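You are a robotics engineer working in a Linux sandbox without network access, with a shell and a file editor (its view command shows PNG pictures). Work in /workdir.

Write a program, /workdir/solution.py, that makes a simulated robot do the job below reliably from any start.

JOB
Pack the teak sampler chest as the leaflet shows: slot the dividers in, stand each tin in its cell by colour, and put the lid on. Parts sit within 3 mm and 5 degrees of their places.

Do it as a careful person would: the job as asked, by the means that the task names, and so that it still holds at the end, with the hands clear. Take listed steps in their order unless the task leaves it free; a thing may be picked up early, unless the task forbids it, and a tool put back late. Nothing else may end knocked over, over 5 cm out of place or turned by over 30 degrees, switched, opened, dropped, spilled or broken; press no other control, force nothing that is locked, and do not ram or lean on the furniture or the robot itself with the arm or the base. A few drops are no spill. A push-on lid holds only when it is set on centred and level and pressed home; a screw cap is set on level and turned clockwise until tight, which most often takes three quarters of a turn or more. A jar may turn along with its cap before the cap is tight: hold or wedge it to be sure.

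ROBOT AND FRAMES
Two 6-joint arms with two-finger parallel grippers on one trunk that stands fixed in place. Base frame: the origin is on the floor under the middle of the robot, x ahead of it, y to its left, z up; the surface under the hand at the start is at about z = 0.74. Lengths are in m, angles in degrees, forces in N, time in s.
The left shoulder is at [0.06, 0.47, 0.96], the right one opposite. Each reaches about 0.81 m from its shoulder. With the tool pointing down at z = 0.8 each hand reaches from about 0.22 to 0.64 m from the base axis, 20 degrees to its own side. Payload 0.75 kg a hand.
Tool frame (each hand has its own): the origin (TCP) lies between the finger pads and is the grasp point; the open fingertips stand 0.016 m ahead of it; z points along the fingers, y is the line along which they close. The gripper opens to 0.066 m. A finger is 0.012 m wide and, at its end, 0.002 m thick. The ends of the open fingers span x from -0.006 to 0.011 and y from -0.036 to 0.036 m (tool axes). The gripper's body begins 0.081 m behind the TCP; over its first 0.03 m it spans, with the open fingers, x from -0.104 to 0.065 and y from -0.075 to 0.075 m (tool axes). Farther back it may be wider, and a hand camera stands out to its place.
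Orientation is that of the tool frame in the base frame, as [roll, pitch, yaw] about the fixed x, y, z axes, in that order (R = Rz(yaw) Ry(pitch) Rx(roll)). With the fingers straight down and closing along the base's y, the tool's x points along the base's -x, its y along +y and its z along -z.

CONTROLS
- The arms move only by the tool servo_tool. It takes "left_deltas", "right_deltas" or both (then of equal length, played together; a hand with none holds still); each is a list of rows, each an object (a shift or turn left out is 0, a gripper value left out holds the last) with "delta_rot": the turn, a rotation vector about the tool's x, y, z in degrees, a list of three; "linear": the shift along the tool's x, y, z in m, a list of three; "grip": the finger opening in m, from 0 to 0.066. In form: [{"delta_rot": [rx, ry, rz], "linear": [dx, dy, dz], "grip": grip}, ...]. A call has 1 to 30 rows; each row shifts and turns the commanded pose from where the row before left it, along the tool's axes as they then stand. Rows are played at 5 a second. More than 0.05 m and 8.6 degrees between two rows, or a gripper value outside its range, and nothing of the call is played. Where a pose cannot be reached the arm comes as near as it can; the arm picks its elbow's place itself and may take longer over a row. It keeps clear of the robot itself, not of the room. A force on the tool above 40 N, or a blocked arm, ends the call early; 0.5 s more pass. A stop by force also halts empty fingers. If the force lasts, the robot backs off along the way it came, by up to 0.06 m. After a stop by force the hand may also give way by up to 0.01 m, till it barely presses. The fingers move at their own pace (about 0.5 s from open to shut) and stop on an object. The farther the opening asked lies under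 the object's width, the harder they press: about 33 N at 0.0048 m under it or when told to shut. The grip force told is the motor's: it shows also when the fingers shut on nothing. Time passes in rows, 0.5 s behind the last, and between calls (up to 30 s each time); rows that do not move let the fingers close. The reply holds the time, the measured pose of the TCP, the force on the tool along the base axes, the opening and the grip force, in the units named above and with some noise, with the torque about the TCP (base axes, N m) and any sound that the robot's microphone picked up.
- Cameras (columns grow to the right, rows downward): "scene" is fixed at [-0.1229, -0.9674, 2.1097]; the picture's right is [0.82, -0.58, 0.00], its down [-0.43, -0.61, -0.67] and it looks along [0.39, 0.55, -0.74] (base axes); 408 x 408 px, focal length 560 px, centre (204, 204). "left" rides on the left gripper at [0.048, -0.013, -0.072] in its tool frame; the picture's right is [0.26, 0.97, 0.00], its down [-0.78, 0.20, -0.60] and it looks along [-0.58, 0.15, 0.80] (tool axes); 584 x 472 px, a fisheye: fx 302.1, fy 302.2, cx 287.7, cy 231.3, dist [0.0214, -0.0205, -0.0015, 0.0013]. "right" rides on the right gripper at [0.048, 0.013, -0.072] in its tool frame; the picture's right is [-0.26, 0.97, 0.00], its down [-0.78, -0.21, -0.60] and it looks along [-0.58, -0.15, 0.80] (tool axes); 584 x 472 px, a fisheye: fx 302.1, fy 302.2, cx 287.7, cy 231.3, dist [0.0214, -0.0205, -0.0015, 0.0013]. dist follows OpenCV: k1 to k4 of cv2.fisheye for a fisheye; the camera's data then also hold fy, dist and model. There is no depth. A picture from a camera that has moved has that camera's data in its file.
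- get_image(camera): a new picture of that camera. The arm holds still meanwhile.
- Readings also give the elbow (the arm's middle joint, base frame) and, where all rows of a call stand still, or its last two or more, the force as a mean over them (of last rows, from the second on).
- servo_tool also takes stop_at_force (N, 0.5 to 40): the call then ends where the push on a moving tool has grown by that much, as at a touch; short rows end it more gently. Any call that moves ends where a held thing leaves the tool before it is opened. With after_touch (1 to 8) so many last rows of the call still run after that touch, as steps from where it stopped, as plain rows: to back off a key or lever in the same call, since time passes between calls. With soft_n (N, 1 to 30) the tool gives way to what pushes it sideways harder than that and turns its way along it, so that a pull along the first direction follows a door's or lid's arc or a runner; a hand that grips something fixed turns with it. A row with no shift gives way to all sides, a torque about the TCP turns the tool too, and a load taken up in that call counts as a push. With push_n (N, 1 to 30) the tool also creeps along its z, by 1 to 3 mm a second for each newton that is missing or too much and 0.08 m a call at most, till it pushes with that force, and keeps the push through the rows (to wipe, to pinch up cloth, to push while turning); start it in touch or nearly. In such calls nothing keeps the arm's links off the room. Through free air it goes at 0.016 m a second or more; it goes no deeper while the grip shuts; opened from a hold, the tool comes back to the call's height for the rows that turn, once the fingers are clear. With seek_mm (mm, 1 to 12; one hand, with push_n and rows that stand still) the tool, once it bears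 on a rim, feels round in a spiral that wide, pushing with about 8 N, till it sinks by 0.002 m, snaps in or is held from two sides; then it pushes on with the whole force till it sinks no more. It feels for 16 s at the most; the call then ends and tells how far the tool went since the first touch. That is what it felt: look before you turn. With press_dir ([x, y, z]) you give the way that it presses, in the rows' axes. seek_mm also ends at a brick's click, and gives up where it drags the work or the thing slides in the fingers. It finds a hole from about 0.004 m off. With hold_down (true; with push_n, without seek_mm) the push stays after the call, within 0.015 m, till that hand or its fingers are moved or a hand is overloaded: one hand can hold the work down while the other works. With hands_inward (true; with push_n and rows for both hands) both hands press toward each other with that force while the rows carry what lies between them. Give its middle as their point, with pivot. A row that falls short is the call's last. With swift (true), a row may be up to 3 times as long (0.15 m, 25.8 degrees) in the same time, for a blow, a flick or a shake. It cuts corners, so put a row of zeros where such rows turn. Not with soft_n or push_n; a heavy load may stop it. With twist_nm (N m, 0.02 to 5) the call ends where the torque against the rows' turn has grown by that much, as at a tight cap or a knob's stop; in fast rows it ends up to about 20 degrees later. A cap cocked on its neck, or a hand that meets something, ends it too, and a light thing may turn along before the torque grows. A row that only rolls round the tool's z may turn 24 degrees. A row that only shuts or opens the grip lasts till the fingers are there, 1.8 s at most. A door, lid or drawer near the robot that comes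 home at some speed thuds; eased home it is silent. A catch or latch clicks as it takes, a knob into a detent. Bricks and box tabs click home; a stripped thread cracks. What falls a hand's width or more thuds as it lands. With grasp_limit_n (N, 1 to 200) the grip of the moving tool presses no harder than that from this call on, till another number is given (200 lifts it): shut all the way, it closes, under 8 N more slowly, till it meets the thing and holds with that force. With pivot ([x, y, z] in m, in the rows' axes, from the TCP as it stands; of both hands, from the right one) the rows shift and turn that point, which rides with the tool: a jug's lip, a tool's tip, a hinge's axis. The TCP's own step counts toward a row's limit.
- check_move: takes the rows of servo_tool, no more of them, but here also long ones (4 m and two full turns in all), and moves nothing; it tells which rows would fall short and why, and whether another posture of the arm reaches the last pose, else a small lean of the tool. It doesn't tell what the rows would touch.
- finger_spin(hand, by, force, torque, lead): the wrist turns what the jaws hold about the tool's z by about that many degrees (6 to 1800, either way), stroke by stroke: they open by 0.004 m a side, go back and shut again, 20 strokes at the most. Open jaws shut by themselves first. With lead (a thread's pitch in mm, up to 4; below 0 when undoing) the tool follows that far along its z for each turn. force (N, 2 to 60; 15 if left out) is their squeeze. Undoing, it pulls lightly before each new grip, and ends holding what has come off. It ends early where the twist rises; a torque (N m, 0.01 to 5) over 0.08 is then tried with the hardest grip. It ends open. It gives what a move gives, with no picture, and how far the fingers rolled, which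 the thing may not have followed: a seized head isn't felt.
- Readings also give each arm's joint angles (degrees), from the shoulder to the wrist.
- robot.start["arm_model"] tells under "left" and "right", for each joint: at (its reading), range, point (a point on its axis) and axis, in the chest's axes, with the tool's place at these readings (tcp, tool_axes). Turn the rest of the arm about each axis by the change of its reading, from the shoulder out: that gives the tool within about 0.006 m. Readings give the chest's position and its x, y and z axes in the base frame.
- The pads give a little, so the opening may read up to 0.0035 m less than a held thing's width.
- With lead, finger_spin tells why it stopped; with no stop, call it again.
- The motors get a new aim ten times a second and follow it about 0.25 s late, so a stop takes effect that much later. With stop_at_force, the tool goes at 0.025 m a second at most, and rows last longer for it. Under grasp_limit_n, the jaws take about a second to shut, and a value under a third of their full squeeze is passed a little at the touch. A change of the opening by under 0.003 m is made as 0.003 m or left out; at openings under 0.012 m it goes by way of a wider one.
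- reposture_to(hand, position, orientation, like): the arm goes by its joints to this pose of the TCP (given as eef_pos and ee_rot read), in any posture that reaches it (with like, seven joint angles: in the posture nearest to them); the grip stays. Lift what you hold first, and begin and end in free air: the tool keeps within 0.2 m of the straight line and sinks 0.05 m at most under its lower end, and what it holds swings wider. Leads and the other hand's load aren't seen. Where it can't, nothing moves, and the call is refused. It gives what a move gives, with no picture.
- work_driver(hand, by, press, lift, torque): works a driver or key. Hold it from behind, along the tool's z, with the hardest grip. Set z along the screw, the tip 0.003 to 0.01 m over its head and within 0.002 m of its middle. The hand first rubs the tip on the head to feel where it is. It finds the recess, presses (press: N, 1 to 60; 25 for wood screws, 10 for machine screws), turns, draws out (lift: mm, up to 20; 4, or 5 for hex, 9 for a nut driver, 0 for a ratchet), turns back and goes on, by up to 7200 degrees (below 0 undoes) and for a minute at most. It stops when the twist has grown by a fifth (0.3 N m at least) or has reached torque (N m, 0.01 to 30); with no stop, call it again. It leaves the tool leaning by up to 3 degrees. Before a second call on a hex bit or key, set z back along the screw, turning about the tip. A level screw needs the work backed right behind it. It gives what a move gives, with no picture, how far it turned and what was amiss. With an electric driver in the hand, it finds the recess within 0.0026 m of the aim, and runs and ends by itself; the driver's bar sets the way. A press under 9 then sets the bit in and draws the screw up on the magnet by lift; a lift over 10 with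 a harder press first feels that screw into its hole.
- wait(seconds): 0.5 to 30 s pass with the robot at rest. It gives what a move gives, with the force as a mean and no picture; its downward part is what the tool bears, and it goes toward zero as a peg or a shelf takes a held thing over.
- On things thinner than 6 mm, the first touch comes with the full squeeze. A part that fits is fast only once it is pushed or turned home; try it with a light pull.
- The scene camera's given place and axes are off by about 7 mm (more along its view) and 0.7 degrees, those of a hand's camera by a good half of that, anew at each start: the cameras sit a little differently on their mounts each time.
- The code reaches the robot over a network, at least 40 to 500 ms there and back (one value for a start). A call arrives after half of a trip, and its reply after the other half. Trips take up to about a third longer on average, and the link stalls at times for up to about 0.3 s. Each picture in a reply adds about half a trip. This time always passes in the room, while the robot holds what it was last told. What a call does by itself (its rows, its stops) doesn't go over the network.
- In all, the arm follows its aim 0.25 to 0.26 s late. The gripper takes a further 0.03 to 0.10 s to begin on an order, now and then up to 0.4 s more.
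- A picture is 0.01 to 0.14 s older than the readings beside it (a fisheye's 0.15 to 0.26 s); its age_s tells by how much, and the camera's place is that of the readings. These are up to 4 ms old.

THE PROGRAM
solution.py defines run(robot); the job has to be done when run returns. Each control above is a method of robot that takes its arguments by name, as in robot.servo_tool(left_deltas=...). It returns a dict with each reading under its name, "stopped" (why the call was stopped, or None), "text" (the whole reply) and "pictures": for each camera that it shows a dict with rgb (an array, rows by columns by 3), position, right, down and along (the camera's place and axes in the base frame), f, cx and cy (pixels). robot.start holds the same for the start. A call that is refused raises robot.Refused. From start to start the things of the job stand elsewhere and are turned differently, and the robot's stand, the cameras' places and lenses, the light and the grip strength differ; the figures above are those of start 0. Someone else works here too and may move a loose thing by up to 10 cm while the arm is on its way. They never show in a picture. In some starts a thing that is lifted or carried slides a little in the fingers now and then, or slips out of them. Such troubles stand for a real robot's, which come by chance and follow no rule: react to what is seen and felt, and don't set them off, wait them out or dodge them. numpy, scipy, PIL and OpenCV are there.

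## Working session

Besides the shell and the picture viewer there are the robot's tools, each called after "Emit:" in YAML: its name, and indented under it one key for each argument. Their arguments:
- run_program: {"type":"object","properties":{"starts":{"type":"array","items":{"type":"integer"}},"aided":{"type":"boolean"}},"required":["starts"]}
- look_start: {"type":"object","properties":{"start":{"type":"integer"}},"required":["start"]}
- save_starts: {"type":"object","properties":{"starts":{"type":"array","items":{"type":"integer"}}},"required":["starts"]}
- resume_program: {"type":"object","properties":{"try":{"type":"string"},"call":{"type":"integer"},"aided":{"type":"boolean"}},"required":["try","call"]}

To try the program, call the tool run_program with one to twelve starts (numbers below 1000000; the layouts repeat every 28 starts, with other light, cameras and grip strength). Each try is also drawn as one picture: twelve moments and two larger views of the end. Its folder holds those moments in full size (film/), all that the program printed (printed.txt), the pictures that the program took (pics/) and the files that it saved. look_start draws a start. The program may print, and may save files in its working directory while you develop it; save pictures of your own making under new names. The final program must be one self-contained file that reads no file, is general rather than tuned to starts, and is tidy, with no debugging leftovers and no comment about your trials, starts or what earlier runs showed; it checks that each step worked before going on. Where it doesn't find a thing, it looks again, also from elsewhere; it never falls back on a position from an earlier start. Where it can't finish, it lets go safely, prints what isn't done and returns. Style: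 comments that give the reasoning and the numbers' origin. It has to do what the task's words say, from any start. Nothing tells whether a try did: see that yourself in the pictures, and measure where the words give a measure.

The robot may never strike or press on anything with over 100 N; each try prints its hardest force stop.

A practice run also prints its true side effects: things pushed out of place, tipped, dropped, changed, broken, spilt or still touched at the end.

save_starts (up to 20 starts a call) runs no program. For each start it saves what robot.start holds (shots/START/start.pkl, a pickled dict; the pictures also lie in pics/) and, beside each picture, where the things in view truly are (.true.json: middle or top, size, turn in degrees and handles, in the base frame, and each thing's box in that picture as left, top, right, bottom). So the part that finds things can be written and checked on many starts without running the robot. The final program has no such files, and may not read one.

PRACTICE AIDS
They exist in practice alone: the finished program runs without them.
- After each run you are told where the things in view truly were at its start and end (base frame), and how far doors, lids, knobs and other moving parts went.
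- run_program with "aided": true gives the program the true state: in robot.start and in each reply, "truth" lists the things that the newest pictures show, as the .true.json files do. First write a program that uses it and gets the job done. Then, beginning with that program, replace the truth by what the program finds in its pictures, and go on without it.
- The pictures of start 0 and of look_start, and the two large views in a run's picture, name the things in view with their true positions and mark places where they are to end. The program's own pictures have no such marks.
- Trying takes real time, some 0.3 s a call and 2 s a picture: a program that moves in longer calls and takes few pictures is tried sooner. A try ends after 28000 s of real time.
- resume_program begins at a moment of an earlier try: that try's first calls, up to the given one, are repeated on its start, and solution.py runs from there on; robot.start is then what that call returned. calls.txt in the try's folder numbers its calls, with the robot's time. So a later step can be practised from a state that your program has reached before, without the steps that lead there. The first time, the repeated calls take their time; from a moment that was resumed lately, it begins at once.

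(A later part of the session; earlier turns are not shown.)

```bash
cd /workdir; wc -l src/* dev/*.py dev/*.sh; cat src/10_geometry.py src/20_shapes.py
```

```text
   117 src/10_geometry.py
   105 src/20_shapes.py
   295 src/30_vision.py
   111 src/40_world.py
   118 src/50_arm.py
    46 src/60_parts.py
   158 src/70_eyes.py
   233 src/80_job.py
    52 dev/cal1.py
    61 dev/cal2.py
    15 dev/chest1.py
    19 dev/chest2.py
    18 dev/chest3.py
    23 dev/col.py
    18 dev/col2.py
     7 dev/col3.py
    81 dev/collect.py
    13 dev/crop.py
    24 dev/err1.py
    10 dev/fing0.py
    26 dev/fing1.py
    40 dev/fing2.py
    10 dev/fric1.py
    19 dev/fric2.py
    12 dev/fric3.py
    23 dev/fric4.py
    52 dev/geo.py
    24 dev/kin.py
    14 dev/leaf.py
   100 dev/lib.py
    39 dev/lib0.py
    13 dev/logs.py
    23 dev/ortho.py
    32 dev/param_shapes.py
    27 dev/parts1.py
    30 dev/rec.py
    16 dev/sheet.py
    19 dev/story.py
    17 dev/tile.py
     5 dev/v1.py
    27 dev/x_fric.py
    25 dev/x_fric2.py
     9 dev/zoom.py
     3 dev/build.sh
  2129 total
from collections import namedtuple
from functools import lru_cache

import cv2
import numpy as np
from scipy import ndimage
from scipy.spatial import ConvexHull
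from scipy.spatial.transform import Rotation

cv2.setNumThreads(1)
MM, DEG = 1e-3, np.pi / 180
TABLE = 0.74


# ---------------------------------------------------------------------------
# Poses are 4 x 4 matrices; a small change of a pose is a shift and a rotation
# vector, both in the pose's own axes.
# ---------------------------------------------------------------------------

def pose(place=(0, 0, 0), axes=np.eye(3)):
    T = np.eye(4)
    T[:3, :3], T[:3, 3] = axes, place
    return T


def inv(T):
    return pose(-T[:3, :3].T @ T[:3, 3], T[:3, :3].T)


def apply(T, points):
    return np.asarray(points) @ T[:3, :3].T + T[:3, 3]


def exp6(change):
    return pose(change[:3], cv2.Rodrigues(np.array(change[3:], float))[0])


def log6(T):
    return np.r_[T[:3, 3], Rotation.from_matrix(T[:3, :3]).as_rotvec()]


def rot_y(a):
    return np.array([[np.cos(a), 0, np.sin(a)], [0, 1, 0], [-np.sin(a), 0, np.cos(a)]])


def rot_z(a):
    return np.array([[np.cos(a), -np.sin(a), 0], [np.sin(a), np.cos(a), 0], [0, 0, 1]])


def flat(x, y, z, yaw=0.0):
    return pose((x, y, z), rot_z(yaw))


def yaw_of(T):
    return np.arctan2(T[1, 0], T[0, 0])


def wrap(angle, period=2 * np.pi):
    return (angle + period / 2) % period - period / 2


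def ramp(x, zero, one):
    return np.clip((x - zero) / (one - zero), 0, 1)


def carry(T):
    """Turns a small change given in a frame into the same change in T's axes."""
    R, (x, y, z) = T[:3, :3], T[:3, 3]
    cross = np.array([[0, -z, y], [z, 0, -x], [-y, x, 0]])
    return np.block([[R.T, -R.T @ cross], [np.zeros((3, 3)), R.T]])


# ---------------------------------------------------------------------------
# The arm: three links and a ball wrist, as in robot.start["arm_model"].
# ---------------------------------------------------------------------------

SHOULDER = {"left": np.array([0.06, 0.47, 0.96]), "right": np.array([0.06, -0.47, 0.96])}
UPPER_ARM, FOREARM, HAND = np.array([0.06, 0, 0.3]), 0.3, 0.1997


def joint_frames(side, q):
    """The frame that each joint turns, and last the tool's."""
    waist = pose(SHOULDER[side], rot_z(q[0]))
    shoulder = waist @ pose(axes=rot_y(q[1]))
    elbow = shoulder @ pose(UPPER_ARM, rot_y(q[2]))
    forearm = elbow @ pose((0, 0, FOREARM), rot_z(q[3]))
    wrist = forearm @ pose(axes=rot_y(q[4]))
    return waist, shoulder, elbow, forearm, wrist, wrist @ pose((0, 0, HAND), rot_z(q[5]))


def tool_pose(side, q):
    return joint_frames(side, q)[-1]


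def joints_for(side, T):
    """Elbow-up joint angles; the elbow is straight where T lies too far."""
    w = T[:3, 3] - HAND * T[:3, 2] - SHOULDER[side]
    upper, kink = np.linalg.norm(UPPER_ARM), np.arctan2(UPPER_ARM[0], UPPER_ARM[2])
    bend = np.arccos(np.clip((w @ w - upper ** 2 - FOREARM ** 2) / (2 * upper * FOREARM), -1, 1))
    waist = np.arctan2(w[1], w[0])
    shoulder = (np.arctan2(np.hypot(w[0], w[1]), w[2]) - kink
                - np.arctan2(FOREARM * np.sin(bend), upper + FOREARM * np.cos(bend)))
    M = (rot_z(waist) @ rot_y(shoulder + bend + kink)).T @ T[:3, :3]
    return np.array([waist, shoulder, bend + kink, np.arctan2(M[1, 2], M[0, 2]),
                     np.arccos(np.clip(M[2, 2], -1, 1)), np.arctan2(M[2, 1], -M[2, 0])])


def joint_jacobian(side, q):
    """The tool's small change, in its own axes, for each joint's."""
    frames = joint_frames(side, q)
    return np.stack([carry(inv(frame) @ frames[-1])[:, 3 + axis]
                     for frame, axis in zip(frames, (2, 1, 1, 2, 1, 2))], 1)


def pointing(yaw, lean=0.0):
    """Tool axes with the fingers down, the camera looking toward yaw, leant that way."""
    return rot_z(yaw) @ rot_y(-lean) @ np.diag([-1.0, 1, -1])


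# ---------------------------------------------------------------------------
# Shapes: unions of convex solids, each of one stuff, in mm about the middle
# of the thing's foot.
# ---------------------------------------------------------------------------

(NOTHING, ROBOT, TEAK, GROOVE, BIRCH, BRASS,
 YELLOW, BLACK, RED, BLUE, WHITE, GREEN) = range(12)
STEP = 1.0 * MM


class Shape:
    def __init__(self, *solids):
        planes, points, along, faces, owner = [], [], [], [], []
        for number, (_, corners) in enumerate(solids):
            corners = np.array(corners) * MM
            hull = ConvexHull(corners)
            own, face = np.unique(hull.equations.round(7), axis=0, return_inverse=True)
            face = face.ravel()
            planes.append(own)
            for i, k in np.argwhere(face[:, None] < face[hull.neighbors]):
                a, b = corners[np.delete(hull.simplices[i], k)]
                count = int(np.ceil(np.linalg.norm(b - a) / STEP))
                points.append(a + np.outer((np.arange(count) + 0.5) / count, b - a))
                along += [(b - a) / count] * count
                faces += [own[[face[i], face[hull.neighbors[i, k]]], :3]] * count
                owner += [number] * count
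        self.stuff = np.array([stuff for stuff, _ in solids])
        self.corners = np.vstack([corners for _, corners in solids]) * MM
        self.planes = np.vstack(planes).astype("f4")
        self.solid = np.repeat(np.arange(len(solids)), [len(p) for p in planes])
        self.first = np.searchsorted(self.solid, np.arange(len(solids)))
        self.points, self.along = np.vstack(points), np.array(along)
        self.faces, self.owner = np.array(faces), np.array(owner)
        self.sharp = (self.faces[:, 0] * self.faces[:, 1]).sum(1) < 0.5
        self.middle = (self.corners.min(0) + self.corners.max(0)) / 2
        self.radius = np.linalg.norm(self.corners - self.middle, axis=1).max()

    def cast(self, eye, rays):
        """Depth (inf for a miss), solid and upward part of the face that each ray meets."""
        slope = self.planes[:, :3] @ rays.T.astype("f4")
        slope[slope == 0] = 1e-9
        t = -(self.planes @ np.r_[eye, 1].astype("f4"))[:, None] / slope
        entering = np.where(slope < 0, t, -np.inf)
        enter = np.maximum.reduceat(entering, self.first)
        leave = np.minimum.reduceat(np.where(slope > 0, t, np.inf), self.first)
        enter[(enter > leave) | (enter < 0)] = np.inf
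        solid = enter.argmin(0)
        plane = np.where(self.solid[:, None] == solid, entering, -np.inf).argmax(0)
        return enter.min(0), solid, self.planes[plane, 2]


def box(stuff, xs, ys, zs):
    return stuff, [(x, y, z) for x in xs for y in ys for z in zs]


def turned(stuff, *rings, sides=28):
    """A round solid from (radius, height) rings."""
    angles = np.arange(sides) * 2 * np.pi / sides
    grow = 2 / (1 + np.cos(np.pi / sides))
    return stuff, [(grow * r * np.cos(a), grow * r * np.sin(a), z) for r, z in rings for a in angles]


def both(v):
    return -v, v


def chest_shape():
    """182 x 128 on 3 mm feet: a shoulder at 40, a lip up to 48, six grooves 5 wide."""
    solids = [box(TEAK, both(91), both(64), (3.1, 12.7))]
    for s in (-1, 1):
        solids += [box(TEAK, (s * 84, s * 91), both(64), (3.1, 40)),
                   box(TEAK, both(91), (s * 57, s * 64), (3.1, 40)),
                   box(TEAK, (s * 79.3, s * 85.3), both(58.3), (5, 48)),
                   box(TEAK, both(85.3), (s * 52.3, s * 58.3), (5, 48)),
                   box(GROOVE, (s * 79.25, s * 83), both(2.6), (12.7, 48.05))]
        solids += [box(GROOVE, (x - 2.6, x + 2.6), (s * 52.25, s * 56), (12.7, 48.05)) for x in both(27)]
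    return Shape(*solids)


CHEST = chest_shape()
# The long divider is notched from above, the short ones from below.
LONG = Shape(box(BIRCH, both(82), both(2), (0, 16)),
             *[box(BIRCH, xs, both(2), (0, 32)) for xs in ((-82, -29.55), both(24.45), (29.55, 82))])
SHORT = Shape(box(BIRCH, both(55), both(2), (16, 32)),
              *[box(BIRCH, xs, both(2), (0, 32)) for xs in ((-55, -2.55), (2.55, 55))])
LID = Shape(box(TEAK, both(91), both(64), (0, 40)), turned(BRASS, (9, 39), (9, 54), sides=16),
            turned(BRASS, (11, 54), (11, 60), (9, 62), sides=16))


def tin_shape(colour):
    return Shape(turned(colour, (21.5, 0), (21.5, 46)), turned(colour, (22.5, 46), (22.5, 58)))


@lru_cache(8)
def gripper_shape(opening):
    """Two fingers, each a wedge on a root, and the body; measured from their outlines."""
    wedge = [(8.64, 0, 16), (-1.2, 0, 16), (8.64, 2, 16), (-1.2, 2, 16), (19.03, 24.37, -36.06),
             (19.03, 4, -36.06), (-27.03, 7.12, -56), (-22, 24.37, -50)]
    root = [(x, y, z) for y in (6.9, 24.4) for x, z in
            ((19, -36), (27.9, -46), (29, -52), (19, -65), (19, -85), (-16.5, -85), (-16.5, -56))]
    return Shape(*[(ROBOT, (np.array(part) + (0, opening / MM / 2, 0)) * (1, side, 1))
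                   for side in (1, -1) for part in (wedge, root)],
                 box(ROBOT, (-104, 19), both(75), (-111, -81)))
```

```bash
cd /workdir; cat src/30_vision.py src/40_world.py
```

```text
# ---------------------------------------------------------------------------
# Pictures
# ---------------------------------------------------------------------------

def colour_of(rgb):
    """Red over green and green over blue, as logarithms, and the brightness."""
    r, g, b = np.moveaxis(rgb + 3, -1, 0)
    return np.log(r / g), np.log(g / b), (r + g + b) / 3


def likeness(stuff, rgb):
    """How much (0 to 1) colours look like a stuff, once the table is balanced to grey.

    Shade and sheen move a colour along a = 0.55 b; across that line teak lies
    0.14 from the table, the birch dividers, the trays and all greys.
    """
    a, b, light = colour_of(rgb)
    red = a - 0.55 * b
    if stuff in (TEAK, GROOVE):
        return ramp(red, 0.02, 0.12) * ramp(red, 0.45, 0.3)
    if stuff == BIRCH:
        return ramp(b, -0.15, 0.15) * ramp(red, 0.12, 0.04) * ramp(red, -0.15, -0.07)
    if stuff in (BRASS, YELLOW):
        return ramp(b, 0.2, 0.6) * ramp(red, 0.02, -0.12) * ramp(a, -0.15, -0.02)
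    if stuff == RED:
        return ramp(red, 0.2, 0.55)
    if stuff == GREEN:
        return ramp(red, -0.1, -0.5) * ramp(a, -0.1, -0.3)
    if stuff == BLUE:
        return ramp(b, -0.25, -0.6) * ramp(a, -0.1, -0.3)
    grey = ramp(abs(red), 0.13, 0.06) * ramp(b, -0.48, -0.33)
    if stuff == WHITE:
        return grey * ramp(b, 0.0, -0.16) * ramp(light, 70, 150)
    return grey * ramp(b, 0.12, -0.02) * ramp(light, 130, 55)


def table_colour(rgb):
    """The commonest bright, warm colour of a picture that is mostly table."""
    a, b, light = colour_of(cv2.GaussianBlur(rgb.astype("f4"), (0, 0), 1.0))
    warm = (light > 80) & (a + b > 0.15)
    counts, a_bins, b_bins = np.histogram2d(a[warm], b[warm], 40, [[-0.1, 0.3], [0.05, 0.45]])
    i, j = np.unravel_index(ndimage.gaussian_filter(counts, 1.5).argmax(), counts.shape)
    return a_bins[i] + 0.005, b_bins[j] + 0.005


def camera_pose(picture):
    u, _, v = np.linalg.svd(np.stack([picture[axis] for axis in ("right", "down", "along")], 1))
    return pose(picture["position"], u @ v)


class View:
    """A picture with its lens. Points are given in the camera's axes."""

    def __init__(self, camera, picture, balance):
        self.camera = camera
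        self.focal = np.array([picture["f"], picture.get("fy", picture["f"])])
        self.centre = np.array([picture["cx"], picture["cy"]])
        self.dist = picture.get("dist")
        self.told = camera_pose(picture)
        a, b = balance
        gains = np.exp([-a, 0, b]).astype("f4")
        self.rgb = (picture["rgb"].astype("f4") + 3) * gains - 3
        self.size = np.array(self.rgb.shape[1::-1])
        self.clear = np.ones(self.rgb.shape[:2], bool)

    def mask(self, scene):
        """The pixels that these shapes cover, with some 3 px to spare."""
        grid = np.stack(np.meshgrid(*[np.arange(1.5, n, 4) for n in self.size]), -1)
        met = np.isfinite(cast(scene, self.rays(grid.reshape(-1, 2)))[0]).reshape(grid.shape[:2])
        return cv2.resize(met.astype("f4"), tuple(self.size)) > 0.02

    def project(self, points):
        xy, z = points[..., :2], points[..., 2:]
        if self.dist is None:
            return self.centre + self.focal * xy / z
        r = np.linalg.norm(xy, axis=-1, keepdims=True) + 1e-12
        angle = np.arctan2(r, z)
        return self.centre + self.focal * xy / r * angle * self.bulge(np.minimum(angle, 1.4))

    def bulge(self, angle):
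        return np.polyval([*self.dist[::-1], 1], angle ** 2)

    def rays(self, pixels):
        xy = (pixels - self.centre) / self.focal
        r = np.linalg.norm(xy, axis=-1, keepdims=True) + 1e-12
        angle = np.arctan(r) if self.dist is None else r
        for _ in range(0 if self.dist is None else 5):
            angle = r / self.bulge(angle)
        return np.concatenate([xy / r * np.sin(angle), np.cos(angle)], -1)

    def shows(self, pixels, margin=4):
        """Within the picture and the fisheye's bright circle (318 px), and not behind fingers."""
        inside = ((pixels > margin) & (pixels < self.size - 1 - margin)).all(-1)
        column, row = np.moveaxis(np.where(inside[..., None], pixels + 0.5, 0).astype(int), -1, 0)
        return inside & self.clear[row, column] & (np.linalg.norm(pixels - self.centre, axis=-1) < 318 - margin)

    def sample(self, pixels):
        pixels = pixels.astype("f4")
        return cv2.remap(self.rgb, pixels[..., 0], pixels[..., 1], cv2.INTER_CUBIC,
                         borderMode=cv2.BORDER_REPLICATE).clip(0)


def cast(scene, rays):
    """Depth, thing, solid, stuff and upwardness of what rays meet in [(shape, pose), ...]."""
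    depth = np.full(len(rays), np.inf)
    thing, solid, stuff = np.full((3, len(rays)), [[-1], [-1], [NOTHING]])
    upward = np.zeros(len(rays))
    for number, (shape, T) in enumerate(scene):
        middle = apply(T, shape.middle)
        near = np.flatnonzero(middle @ middle - np.maximum(rays @ middle, 0) ** 2 < shape.radius ** 2)
        if len(near):
            t, which, up = shape.cast(inv(T)[:3, 3], rays[near] @ T[:3, :3])
            won = t < depth[near]
            at = near[won]
            depth[at], thing[at], solid[at], upward[at] = t[won], number, which[won], up[won]
            stuff[at] = shape.stuff[which[won]]
    return depth, thing, solid, stuff, upward


class Outline:
    """The edges of a thing that a view should show, as points some pixels apart.

    Rays cast on both sides of each point tell whether it is hidden and which
    stuffs meet there; each normal points from the edge's own stuff outward.
    """

    def __init__(self, view, shape, T, others, spacing=4.0):
        self.view = view
        facing = np.einsum("nkj,nj->nk", shape.faces, inv(T)[:3, 3] - shape.points) > 0
        index = np.flatnonzero((facing[:, 0] != facing[:, 1]) | (facing.all(1) & shape.sharp))
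        points = apply(T, shape.points[index])
        pixels = view.project(points)
        along = view.project(points + shape.along[index] @ T[:3, :3].T * 0.1) - pixels
        length = 10 * np.linalg.norm(along, axis=1) + 1e-9
        keep = view.shows(pixels) & (np.diff(np.cumsum(length) // spacing, prepend=0) > 0)
        index, points, pixels = index[keep], points[keep], pixels[keep]
        normals = along[keep, ::-1] * (10, -10) / length[keep, None]

        sides = pixels + np.multiply.outer([-2, -0.05, 0.05, 2], normals)
        met = cast([(shape, T), *others], view.rays(sides.reshape(-1, 2)))
        met = [m.reshape(4, -1) for m in met]
        depth, thing, solid = met[:3]
        own = (thing == 0) & (solid == shape.owner[index])
        turn = (own[2] & ~own[1]) | (own[2] & own[1] & (met[4][2] > met[4][1]))
        depth, thing, solid, stuff, upward, own = [np.where(turn, m[::-1], m) for m in (*met, own)]
        normals[turn] *= -1

        distance = np.linalg.norm(points, axis=1)
        open_to_view = own[1] & (depth[1:3].min(0) > distance - 1.5 * MM)
        meets_other = stuff[1] != stuff[2]
        overhangs = depth[2] > distance + 4 * MM
        crease = own[2] & (upward[1] - upward[2] > 0.5)
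        clean = (stuff[0] == stuff[1]) & (stuff[3] == stuff[2])
        if shape.stuff[0] == ROBOT:
            keep = open_to_view & clean & meets_other
        else:
            clean |= (stuff[1] == GROOVE) & (stuff[2] == TEAK)
            keep = open_to_view & clean & (stuff[2] != ROBOT) & (meets_other | overhangs | crease)
        self.index = index[keep]
        self.points, self.pixels, self.normals = shape.points[self.index], pixels[keep], normals[keep]
        self.inner, self.outer = stuff[1, keep], stuff[2, keep]
        # Tops are lighter than sides, grooves and fingers darker than all around them.
        self.lighter = np.select([(self.inner == GROOVE) | (self.inner == ROBOT), crease[keep]], [-1, 1], 0)
        nudged = [view.project(apply(T @ exp6(1e-5 * e), self.points)) for e in np.eye(6)]
        self.jacobian = np.einsum("knj,nj->nk", nudged - self.pixels, self.normals) / 1e-5

    def candidates(self, reach, most=4):
        """Offsets along the normals (px) where the picture has such an edge, and their merit."""
        offsets = np.arange(-np.ceil(reach) - 2.5, np.ceil(reach) + 2.6, 0.5)
        line = self.pixels[:, None] + offsets[:, None] * self.normals[:, None]
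        tangent = (self.normals[:, ::-1] * (1, -1))[:, None]
        colours = sum(self.view.sample(line + k * tangent) for k in (-1.3, 0, 1.3)) / 3
        slope = ndimage.gaussian_filter1d(colours, 1.2, axis=1, order=1)
        colours = ndimage.uniform_filter1d(colours, 3, axis=1)
        inner, outer, light = colours[:, 1:-9], colours[:, 9:-1], colours[:, 5:-5].mean(2)
        steep = np.linalg.norm(slope, axis=2)
        before, here, after = steep[:, 4:-6], steep[:, 5:-5], steep[:, 6:-4]
        merit = ramp(here / (light + 20), 0.015, 0.06) * (here > before) * (here >= after)
        merit *= slope[:, 5:-5].sum(2) * self.lighter[:, None] <= 0
        merit *= self.view.shows(line[:, 5:-5])
        for own, other in set(zip(self.inner, self.outer)):
            rows = (self.inner == own) & (self.outer == other)
            inside, outside = likeness(own, inner[rows]), likeness(own, outer[rows])
            if own == GROOVE:
                merit[rows] *= outside
            elif own == other:
                merit[rows] *= 0.6 * np.minimum(inside, outside)
            else:
                merit[rows] *= ramp(inside, 0.1, 0.6) * (0.1 + 0.9 * ramp(inside - outside, 0, 0.3))
        best = np.argsort(-merit, axis=1)[:, :most]
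        before, here, after, merit = [np.take_along_axis(m, best, 1) for m in (before, here, after, merit)]
        fine = 0.25 * (after - before) / np.maximum(2 * here - before - after, 1e-6)
        return offsets[5:-5][best] + fine.clip(-0.5, 0.5), merit


def settle(jacobian, offsets, merit, changes, widths):
    """Draws each of many guesses onto the edges near it, ever more narrowly.

    Changes are in units of the prior's spread. Neighbouring points err alike,
    so each counts as if it were good to 1 px, not to the 0.3 px it scatters by.
    """
    pairs = (jacobian[:, :, None] * jacobian[:, None, :]).reshape(-1, 36)
    for width in widths:
        miss = offsets - (changes @ jacobian.T)[..., None]
        pull = merit * np.exp(-0.5 * np.minimum((miss / width) ** 2, 60))
        total = pull.sum(2)
        aim = (pull * offsets).sum(2) / (total + 1e-12)
        weight = total / (total + 0.15) / max(1.0, width) ** 2
        stiffness = (weight @ pairs).reshape(-1, 6, 6)
        changes = np.linalg.solve(stiffness + np.eye(6), ((weight * aim) @ jacobian)[..., None])[..., 0]
    miss = offsets - (changes @ jacobian.T)[..., None]
    support = (merit * np.exp(-0.5 * np.minimum((miss / max(widths[-1], 0.8)) ** 2, 60))).max(2)
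    return changes, stiffness, support


Sighting = namedtuple("Sighting", "pose information pull share points")


def fit(view, shape, T, spread, others):
    """Fits a thing's pose in the camera's axes to the picture.

    spread is the covariance of T. Gives the pose, the picture's information
    about it with the pull that the prior still balances, and the share of the
    border points that were found; None if too little of the thing is in view.
    """
    root = np.linalg.cholesky(spread + 1e-12 * np.eye(6))
    change, chance = np.zeros(6), np.random.default_rng(0)
    for stage in range(3):
        moved = T @ exp6(root @ change)
        outline = Outline(view, shape, moved, others, spacing=(5, 4, 3)[stage])
        if len(outline.points) < 12:
            return None
        jacobian = outline.jacobian @ root
        wide = np.percentile(np.linalg.norm(jacobian, axis=1), 80)
        reach = np.clip(3 * wide, 4, 60) if stage == 0 else np.clip(wide, 3, 6) if stage == 1 else 2.5
        offsets, merit = outline.candidates(reach, 6 if reach > 10 else 3)
        offsets = offsets + (jacobian @ change)[:, None]
        if stage == 0:
            guesses = chance.normal(size=(int(np.clip(8 * wide ** 1.5, 12, 400)), 6)) * 1.2
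            guesses[0] = 0
            widths = [w for w in (8, 5, 3.5, 2.5) if w < wide] + [2, 1.5]
            guesses, _, support = settle(jacobian, offsets, merit, guesses, widths)
            guesses = guesses[np.argsort((guesses ** 2).sum(1) - 2 * support.sum(1))[:30]]
            widths = [1.5, 1.2, 1, 1, 0.8]
        else:
            guesses, widths = change[None], [1.2, 1, 0.8, 0.7, 0.6, 0.6]
        guesses, stiffness, support = settle(jacobian, offsets, merit, guesses, widths)
        best = np.argmax(2 * support.sum(1) - (guesses ** 2).sum(1))
        change = guesses[best]
    unroot = np.linalg.inv(root)
    fit.last = outline, offsets - (jacobian @ change)[:, None], merit, support[best]
    border = outline.inner != outline.outer
    groups = [border & (outline.inner == stuff) for stuff in set(shape.stuff)]
    shares = [support[best, group].mean() for group in groups if group.sum() >= 12]
    if not shares:
        return None
    return Sighting(T @ exp6(root @ change), unroot.T @ stiffness[best] @ unroot, unroot.T @ change,
                    min(shares), border.sum())


CELL = 2.5 * MM
GRID = np.stack(np.meshgrid(np.arange(0.16, 0.76, CELL), np.arange(-0.62, 0.62, CELL), indexing="ij"), -1)


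def likely_places(view, camera, stuff, heights, half, most=4):
    """Where on the table an upright thing may stand: [(score, x, y, yaw), ...].

    Its footprint is where the picture shows its stuff at all these heights;
    that map is matched with a rectangle (or, for one half size, a disc) and a
    clear margin round it.
    """
    like = likeness(stuff, cv2.GaussianBlur(view.rgb, (0, 0), 0.7)) - 0.5
    footprint = np.inf
    for z in heights:
        pixels = view.project(apply(inv(camera), np.dstack([GRID, np.full(GRID.shape[:2], z)]))).astype("f4")
        seen = cv2.remap(like, pixels[..., 0], pixels[..., 1], cv2.INTER_LINEAR) * view.shows(pixels)
        footprint = np.minimum(footprint, seen)
    steps = np.arange(-np.ceil(np.linalg.norm(half) / CELL) - 7, np.ceil(np.linalg.norm(half) / CELL) + 8) * CELL
    x, y = np.meshgrid(steps, steps, indexing="ij")
    yaws = [0.0] if len(half) == 1 else np.arange(0, 180, 4 if min(half) < 0.01 else 9) * DEG
    scores = []
    for yaw in yaws:
        along, across = x * np.cos(yaw) + y * np.sin(yaw), y * np.cos(yaw) - x * np.sin(yaw)
        beyond = (np.hypot(x, y) - half[0] if len(half) == 1
                  else np.maximum(abs(along) - half[0], abs(across) - half[1]))
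        inside, margin = beyond < 0, (beyond > 5 * MM) & (beyond < 15 * MM)
        if len(half) == 2:
            margin = margin + 3.0 * (margin & (abs(across) < half[1]) & (min(half) < 0.01))
        scores.append(cv2.filter2D(footprint, -1, (inside / inside.sum() - margin / margin.sum()).astype("f4"),
                                   borderType=cv2.BORDER_CONSTANT))
    score, which = np.max(scores, 0), np.argmax(scores, 0)
    peaks = np.argwhere((score == ndimage.maximum_filter(score, 13)) & (score > 0.3))
    return sorted(((score[i, j], *GRID[i, j], yaws[which[i, j]]) for i, j in peaks), reverse=True)[:most]


# ---------------------------------------------------------------------------
# What is known of the world: one Kalman filter over the arms' errors, the
# cameras' mounts and the things' poses. Seeing a thing that stands level on
# the table thus also calibrates the arm that looks.
# ---------------------------------------------------------------------------

SIDES = ("left", "right")
# Each joint reads off by a constant, and by some play that changes as it moves.
JOINT_OFFSET = np.array([1.6, 0.8, 0.8, 3.2, 2.2, 2.2]) * DEG
JOINT_PLAY = np.array([0.1, 0.1, 0.1, 0.3, 0.25, 0.2]) * DEG


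def spread(shift, turn):
    """A covariance from deviations in mm and degrees (one each, or one an axis)."""
    return np.diag(np.r_[np.ones(3) * shift * MM, np.ones(3) * turn * DEG] ** 2)


class World:
    def __init__(self):
        self.value, self.slot, self.parent, self.shape = {}, {}, {}, {}
        self.covariance = np.zeros((0, 0))
        self.joints, self.opening = {}, {}
        for side in SIDES:
            self.put((side, "offset"), np.zeros(6), np.diag(JOINT_OFFSET ** 2))
            self.put((side, "play"), np.zeros(6), np.diag(JOINT_PLAY ** 2))

    def put(self, name, value, covariance, parent=None):
        """Forgets what was known of name and starts it afresh."""
        if name not in self.slot:
            self.slot[name] = slice(len(self.covariance), len(self.covariance) + 6)
            self.covariance = np.pad(self.covariance, (0, 6))
        at = self.slot[name]
        self.covariance[at] = self.covariance[:, at] = 0
        self.covariance[at, at] = covariance
        self.value[name], self.parent[name] = value, parent

    def loosen(self, name, covariance):
        self.covariance[self.slot[name], self.slot[name]] += covariance

    def turn_about(self, name):
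        """Turns a thing's axes by half a turn about its z."""
        at, half_turn = self.slot[name], flat(0, 0, 0, np.pi)
        self.value[name] = self.value[name] @ half_turn
        self.covariance[at] = carry(half_turn) @ self.covariance[at]
        self.covariance[:, at] = self.covariance[:, at] @ carry(half_turn).T

    def arm_read(self, side, joints, opening):
        moved = abs(joints - self.joints.get(side, joints))
        kept = np.exp(-(moved + 0.2 * moved.max()) / (5 * DEG))
        at = self.slot[side, "play"]
        self.covariance[at] *= kept[:, None]
        self.covariance[:, at] *= kept
        self.covariance[at, at] += np.diag((1 - kept ** 2) * JOINT_PLAY ** 2)
        self.value[side, "play"] = self.value[side, "play"] * kept
        self.joints[side], self.opening[side] = joints, opening

    def joint_error(self, side):
        return self.value[side, "offset"] + self.value[side, "play"]

    def frame(self, name):
        """A tool's, camera's or thing's pose in the base frame, and its Jacobian."""
        J = np.zeros((6, len(self.covariance)))
        if name is None:
            return np.eye(4), J
        if name in SIDES:
            q = self.joints[name] + self.joint_error(name)
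            J[:, self.slot[name, "offset"]] = J[:, self.slot[name, "play"]] = joint_jacobian(name, q)
            return tool_pose(name, q), J
        above, J = self.frame(self.parent[name])
        J = carry(self.value[name]) @ J
        J[:, self.slot[name]] += np.eye(6)
        return above @ self.value[name], J

    def where(self, name):
        return self.frame(name)[0]

    def between(self, base, name):
        (A, JA), (B, JB) = self.frame(base), self.frame(name)
        T = inv(A) @ B
        return T, JB - carry(T) @ JA

    def doubt(self, base, name):
        J = self.between(base, name)[1]
        return J @ self.covariance @ J.T

    def absorb(self, base, name, seen, information, pull=np.zeros(6)):
        """Takes in that name was seen at a pose in base's axes (iterated Kalman update)."""
        before, step = dict(self.value), np.zeros(len(self.covariance))
        for _ in range(3):
            T, J = self.between(base, name)
            shared = self.covariance @ J.T
            gain = shared @ np.linalg.inv(np.eye(6) + information @ (J @ shared + spread(0.1, 0.04)))
            step = gain @ (information @ (log6(inv(T) @ seen) + J @ step) + pull)
            for key, value in before.items():
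                part = step[self.slot[key]]
                self.value[key] = value + part if value.ndim == 1 else value @ exp6(part)
        self.covariance -= gain @ information @ shared.T
        self.covariance = (self.covariance + self.covariance.T) / 2

    def scene(self, camera, without=()):
        """The grippers and things as [(shape, pose in the camera's axes), ...]."""
        to_camera = inv(self.where(camera))
        shapes = {side: gripper_shape(round(self.opening[side], 4)) for side in SIDES} | self.shape
        return [(shape, to_camera @ self.where(name)) for name, shape in shapes.items() if name not in without]

    def sight(self, view, name, slack=spread(0.6, 0.3)):
        T = self.between(view.camera, name)[0]
        shape = gripper_shape(round(self.opening[name], 4)) if name in SIDES else self.shape[name]
        return fit(view, shape, T, self.doubt(view.camera, name) + slack, self.scene(view.camera, [name]))
```

```bash
cd /workdir; cat src/50_arm.py src/60_parts.py src/70_eyes.py
```

```text
# ---------------------------------------------------------------------------
# Moving an arm. A joint stays where it is until its command is a band's width
# away, so the command is laid at the band's edge on the side it is to go to.
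# ---------------------------------------------------------------------------

# Command less reading for a joint going down and going up, from slow sweeps.
BAND = np.array([[-0.12, -2.35, -0.62, -0.08, -0.45, -0.15],
                 [0.18, -0.12, -0.03, 0.12, 0.10, 0.22]]) * DEG


class Setback(Exception):
    """A step did not work; it may be tried again from a fresh look."""


def pose_read(reply, side):
    turn = Rotation.from_euler("xyz", reply[side + "_ee_rot"], degrees=True)
    return pose(reply[side + "_eef_pos"], turn.as_matrix())


class Arm:
    def __init__(self, robot, world, side, hear):
        self.robot, self.world, self.side, self.hear = robot, world, side, hear
        self.camera = (side, "camera")
        self.band = BAND.copy()
        self.command = self.held = None

    @property
    def joints(self):
        return self.world.joints[self.side]

    @property
    def tool(self):
        return self.world.where(self.side)

    @property
    def opening(self):
        return self.world.opening[self.side]

    def joints_to(self, T):
        """What the joints will read when the tool truly is at T."""
        return joints_for(self.side, T) - self.world.joint_error(self.side)

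    def reaches(self, T):
        """With room for the band, short of the joints' ends and of the robot's trunk."""
        q = joints_for(self.side, T) / DEG
        return (q[2] > 24 and -25 < q[1] < 68 and q[2] < 140 and abs(q[3]) < 100 and 15 < q[4] < 118
                and abs(q[5]) < 165 and np.hypot(*T[:2, 3]) > 0.255)

    def resync(self, T):
        """Rows only add to the command; a move to a stated pose makes it known."""
        reply = self.robot.reposture_to(hand=self.side, position=T[:3, 3].tolist(),
                                        orientation=Rotation.from_matrix(T[:3, :3]).as_euler("xyz", True).tolist())
        self.command = T
        self.hear(reply)

    def play(self, commands, grip=None, rest=0):
        """Plays commanded joint angles as rows; tells whether all were played."""
        rows = []
        for q in commands:
            whole = log6(inv(self.command) @ tool_pose(self.side, q))
            parts = int(max(np.linalg.norm(whole[:3]) / 0.049, np.linalg.norm(whole[3:]) / (8.4 * DEG))) + 1
            start = self.command
            for part in range(1, parts + 1):
                T = start @ exp6(whole * part / parts)
                row, self.command = log6(inv(self.command) @ T), T
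                rows.append({"linear": row[:3].tolist(), "delta_rot": (row[3:] / DEG).tolist()})
        rows += [{"linear": [0, 0, 0]} for _ in range(rest)]
        if grip is not None:
            rows[0]["grip"] = grip
        for first in range(0, len(rows), 30):
            reply = self.robot.servo_tool(**{self.side + "_deltas": rows[first:first + 30]})
            self.hear(reply)
            if reply["stopped"] or any(key.startswith(self.side + " hand") for key in reply):
                NOTE("stopped", text=reply["text"])
                self.command = pose_read(reply, self.side)
                return False
        return True

    def lag(self):
        return joints_for(self.side, self.command) - self.joints

    def follow(self, path, grip=None, free=True, rest=0):
        """Goes through joint readings; a joint with next to no way to go is left stuck."""
        way = np.diff([self.joints, *path], axis=0)
        lag, going, commands = self.lag(), np.zeros(6, int), []
        moves = abs(way).sum(0) > 0.04 * DEG
        for q, step in zip(path, way):
            going = np.where(moves & (abs(step) > 0.04 * DEG / len(path)), np.sign(step), going).astype(int)
            lag = np.where(going != 0, self.band[(going > 0) * 1, range(6)], lag)
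            commands.append(np.where(moves, q, self.joints) + lag)
        done = self.play(commands, grip, rest)
        if done and free:
            miss = ((self.lag() - lag) * abs(going)).clip(-0.5 * DEG, 0.5 * DEG)
            self.band[(going > 0) * 1, range(6)] += 0.3 * miss
            self.band[(going < 0) * 1, range(6)] += 0.1 * miss
        NOTE("move", side=self.side, miss=self.joints - path[-1], way=way.sum(0), rows=len(path))
        return done

    def go(self, T, pace=0.035, **how):
        """Takes the TCP straight to T; the tool turns as the joints' own blend would."""
        first, last = self.joints, self.joints_to(T)
        a, b = tool_pose(self.side, first), tool_pose(self.side, last)
        turn = abs((last - first) @ [-1, 0, 0, 0, 0, 1]) + abs(last - first)[3:5].max() / 2
        count = int(max(np.linalg.norm(b[:3, 3] - a[:3, 3]) / pace, turn / (7 * DEG))) + 1
        path = [joints_for(self.side, pose(a[:3, 3] + (b[:3, 3] - a[:3, 3]) * t,
                                           tool_pose(self.side, first + (last - first) * t)[:3, :3]))
                for t in np.arange(1, count) / count]
        return self.follow([*path, last], **how)

    def miss(self, T):
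        """How far (m) and by what angle the tool is from T."""
        off = log6(inv(self.tool) @ T)
        return np.linalg.norm(off[:3]), np.linalg.norm(off[3:])

    def grip(self, opening):
        self.play([], grip=opening, rest=3)


# ---------------------------------------------------------------------------
# The parts, in the leaflet's order. The chest's x runs along it and its brass
# plate, the front, is on its -y side; cells are 54 mm apart, the floor at 13.
# ---------------------------------------------------------------------------

# shape; heights (mm) and half sizes (mm) of the footprint that is searched for;
# holds: (x, y, z of the fingertips in mm, the way the hand faces in degrees);
# width held and opening on the way down (mm); seat in the chest (mm); the ways
# the hand may face there; height (mm) of the foot where it enters the chest.
Part = namedtuple("Part", "shape heights half holds width opening seat facings entry")


def short_divider(x):
    """Held 18 mm off its middle, so that the fingers come down beside the long one."""
    return Part(SHORT, (8, 28), (55, 3), [(-18, 0, 19, 0), (18, 0, 19, 180)], 4, 30, (x, 0, 13), (90, -90), 48)


def tin(colour, column, row):
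    """The fingers stand on the cell's diagonal, where the neighbours leave room."""
    return Part(tin_shape(colour), (44, 57), (21,), [(0, 0, 43, yaw) for yaw in range(0, 360, 15)],
                45, 66, (54 * column, 27 * row, 13), (45, 135, -45, -135), 48)


PARTS = {
    "chest": Part(CHEST, (5, 44), (88, 61), [(0, y, 25, yaw) for y in both(58) for yaw in (0, 180)]
                  + [(x, 0, 25, yaw) for x in both(85) for yaw in (90, -90)], 12, 46, None, None, None),
    "long divider": Part(LONG, (8, 28), (82, 3), [(0, 0, 19, 0), (0, 0, 19, 180)], 4, 30, (0, 0, 13), (0, 180), 48),
    "first short divider": short_divider(-27),
    "second short divider": short_divider(27),
    "yellow tin": tin(YELLOW, -1, 1), "black tin": tin(BLACK, 0, 1), "red tin": tin(RED, 1, 1),
    "blue tin": tin(BLUE, -1, -1), "white tin": tin(WHITE, 0, -1), "green tin": tin(GREEN, 1, -1),
    "lid": Part(LID, (3, 39), (90, 63), [(0, 0, 45, 0), (0, 0, 45, 180)], 22, 50, (0, 0, 40), (0, 180), 48),
}
FINGERTIPS = np.array([3.7, 0, 16]) * MM
TRAY_FLOOR = TABLE + 4 * MM


def hold_pose(hold, lean):
    """The tool's pose in the thing's axes; it leans about the line along which it closes."""
    return pose(np.array(hold[:3]) * MM, pointing(hold[3] * DEG, lean * DEG)) @ pose(-FINGERTIPS)


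def raised(T, by):
    return pose((0, 0, by)) @ T


# ---------------------------------------------------------------------------
# Looking for things and at them
# ---------------------------------------------------------------------------

CLEAR = 0.86    # height of an empty TCP that passes over everything (the tallest is at 0.82)
FOUND = 0.4     # share of its outline that a thing shows at least where it really is
# Spots to look at; between them they cover the table in reach.
SPOTS = [(0.55, 0.02), (0.55, -0.27), (0.55, 0.3), (0.35, -0.02), (0.36, -0.25), (0.36, 0.25),
         (0.5, -0.47), (0.5, 0.47), (0.55, -0.12), (0.55, 0.14)]


class Eyes:
    def __init__(self, robot):
        self.robot, self.world = robot, World()
        self.arms = {side: Arm(robot, self.world, side, self.hear) for side in SIDES}
        self.hear(robot.start)
        self.mount, self.balance, self.front_known = {}, {}, False
        for side, arm in self.arms.items():
            self.mount[side] = inv(pose_read(robot.start, side)) @ camera_pose(robot.start["pictures"][side])
            self.world.put(arm.camera, self.mount[side], spread((3, 3, 6), 0.25), side)

    def hear(self, reply):
        for side in SIDES:
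            self.world.arm_read(side, joints_for(side, pose_read(reply, side)), reply[side + "_grip_width"])

    def other(self, arm):
        return self.arms["left" if arm.side == "right" else "right"]

    def picture(self, arm, masked=True):
        picture = self.robot.get_image(camera=arm.side)["pictures"][arm.side]
        if arm.side not in self.balance:
            self.balance[arm.side] = table_colour(picture["rgb"])
        view = View(arm.camera, picture, self.balance[arm.side])
        self.world.arm_read(arm.side, joints_for(arm.side, view.told @ inv(self.mount[arm.side])), arm.opening)
        if masked:
            view.clear = ~view.mask(self.world.scene(arm.camera, without=PARTS))
        return view

    def home(self, arm):
        return pose((0.27, np.sign(SHOULDER[arm.side][1]) * 0.33, 0.94), pointing(0))

    def begin(self):
        """Brings both arms to a known command, and measures the cameras' mounts on the fingers."""
        for arm in self.arms.values():
            arm.resync(self.home(arm))
            arm.grip(0.066)
            view = self.picture(arm, masked=False)
            self.world.absorb(arm.camera, arm.side, *self.world.sight(view, arm.side, 0)[:3])

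    def travel(self, arm, T, height=CLEAR, **how):
        """Up, across and down."""
        here = arm.tool
        if np.linalg.norm(T[:2, 3] - here[:2, 3]) > 0.03 or arm.miss(T)[1] > 20 * DEG:
            if here[2, 3] < height - 0.008:
                arm.go(raised(here, height - here[2, 3]), pace=0.025)
            if T[2, 3] < height - 0.008:
                arm.go(raised(T, height - T[2, 3]), **how)
        if not arm.go(T, **how):
            raise Setback(f"the {arm.side} arm was stopped")

    def park(self, arm):
        if arm.miss(self.home(arm))[0] > 0.03:
            self.travel(arm, self.home(arm), grip=0.066)

    def vantage(self, arm, spot, distance):
        """A pose from which the spot shows just under the gap between the open fingers."""
        target = np.array([*spot, TABLE + 0.03])
        toward = target - SHOULDER[arm.side]
        ray = np.array([-0.36, 0.13 * np.sign(SHOULDER[arm.side][1]), 0.92])
        for lean in (0, 8, 16, 24, 32):
            axes = pointing(np.arctan2(toward[1], toward[0]), lean * DEG)
            T = pose(target - axes @ (self.mount[arm.side][:3, 3] + distance * ray), axes)
            if arm.reaches(T):
                return T
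        return None

    def see(self, view, names):
        """Fits the named things where they are thought to be; gives those that are there."""
        there = []
        for name in names:
            sighting = self.world.sight(view, name)
            NOTE("see", thing=name, sighting=sighting, before=self.world.between(view.camera, name)[0])
            if sighting and sighting.share > FOUND:
                self.world.absorb(view.camera, name, *sighting[:3])
                there.append(name)
        if "chest" in there and not self.front_known:
            self.find_front(view)
        NOTE("state", eyes=self, view=view)
        return there

    def find_front(self, view):
        """Turns the chest's axes so that the brass plate is at -y, once a long side is in plain view."""
        T, scene = self.world.between(view.camera, "chest")[0], self.world.scene(view.camera)
        eye = inv(T)[:3, 3]
        side = np.sign(eye[1])
        points = apply(T, [(x * MM, side * 0.064, z * MM) for x in range(-20, 21, 2) for z in range(16, 27, 2)])
        distance, pixels = np.linalg.norm(points, axis=1), view.project(points)
        plain = view.shows(pixels) & (cast(scene, points / distance[:, None])[0] > distance - 2 * MM)
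        if plain.mean() < 0.6 or abs(eye[1]) - 0.064 < 0.35 * distance.mean():
            return
        colours = view.sample(pixels[None, plain])[0]
        a, b, _ = colour_of(colours)
        red = np.median(a - 0.55 * b)
        NOTE("front", red=red, b=np.median(b), side=side)
        self.front_known = True
        if (red < 0.04) == (side > 0):
            self.world.turn_about("chest")

    def spot(self, view, name):
        """Looks all over a picture for a thing that is not where it was, or not yet known."""
        part, world = PARTS[name], self.world
        floor = TABLE if name == "chest" else TRAY_FLOOR
        camera, scene = world.where(view.camera), world.scene(view.camera, [name])
        taken = [(inv(world.where(other)), shape) for other, shape in world.shape.items() if other != name]
        best = None
        for score, x, y, yaw in likely_places(view, camera, part.shape.stuff[0], floor + np.array(part.heights) * MM,
                                              np.array(part.half) * MM, most=6):
            if any((abs(apply(T, (x, y, floor))[:2]) < shape.corners.max(0)[:2] + 6 * MM).all()
                   and shape.stuff[0] == part.shape.stuff[0] for T, shape in taken):
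                continue
            T = inv(camera) @ flat(x, y, floor, yaw)
            tilt = np.sqrt(np.diag(world.doubt(None, view.camera))[3:].max()) / DEG
            sighting = fit(view, part.shape, T, spread(5 + tilt, (0.5 + tilt, 0.5 + tilt, 5)), scene)
            NOTE("spot", thing=name, at=(score, x, y, yaw), sighting=sighting)
            if sighting and score > 0.5 and sighting.share > FOUND + 0.1 and (not best or score + sighting.share > best[0]):
                best = score + sighting.share, sighting
        if best:
            T = camera @ best[1].pose
            world.shape[name] = part.shape
            world.put(name, flat(*T[:2, 3], floor, yaw_of(T)),
                      spread((60, 60, 0.2), (0.1, 0.1, 20)) if name == "chest" else spread((60, 60, 1.5), (0.5, 0.5, 20)))
            world.absorb(view.camera, name, *best[1][:3])
        return bool(best)

    def search(self, name):
        """Looks from one spot after another, first where the thing was last seen."""
        last = self.world.where(name)[:2, 3] if name in self.world.shape else None
        self.world.shape.pop(name, None)
        spots = SPOTS if last is None else [tuple(last), *sorted(SPOTS, key=lambda s: np.linalg.norm(s - last))]
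        for distance in (0.32, 0.25):
            for spot in spots:
                arm = self.arms["left" if spot[1] > 0 else "right"]
                T = self.vantage(arm, spot, distance)
                if T is None or arm.held:
                    continue
                self.park(self.other(arm))
                self.travel(arm, T, grip=0.066)
                view = self.picture(arm)
                self.see(view, [n for n in ("chest", "lid") if n in self.world.shape])
                for missing in sorted(PARTS, key=lambda n: n != "lid"):
                    if missing not in self.world.shape:
                        self.spot(view, missing)
                NOTE("state", eyes=self, view=view)
                if name in self.world.shape:
                    return
        raise Setback(f"the {name} is nowhere to be seen")
```

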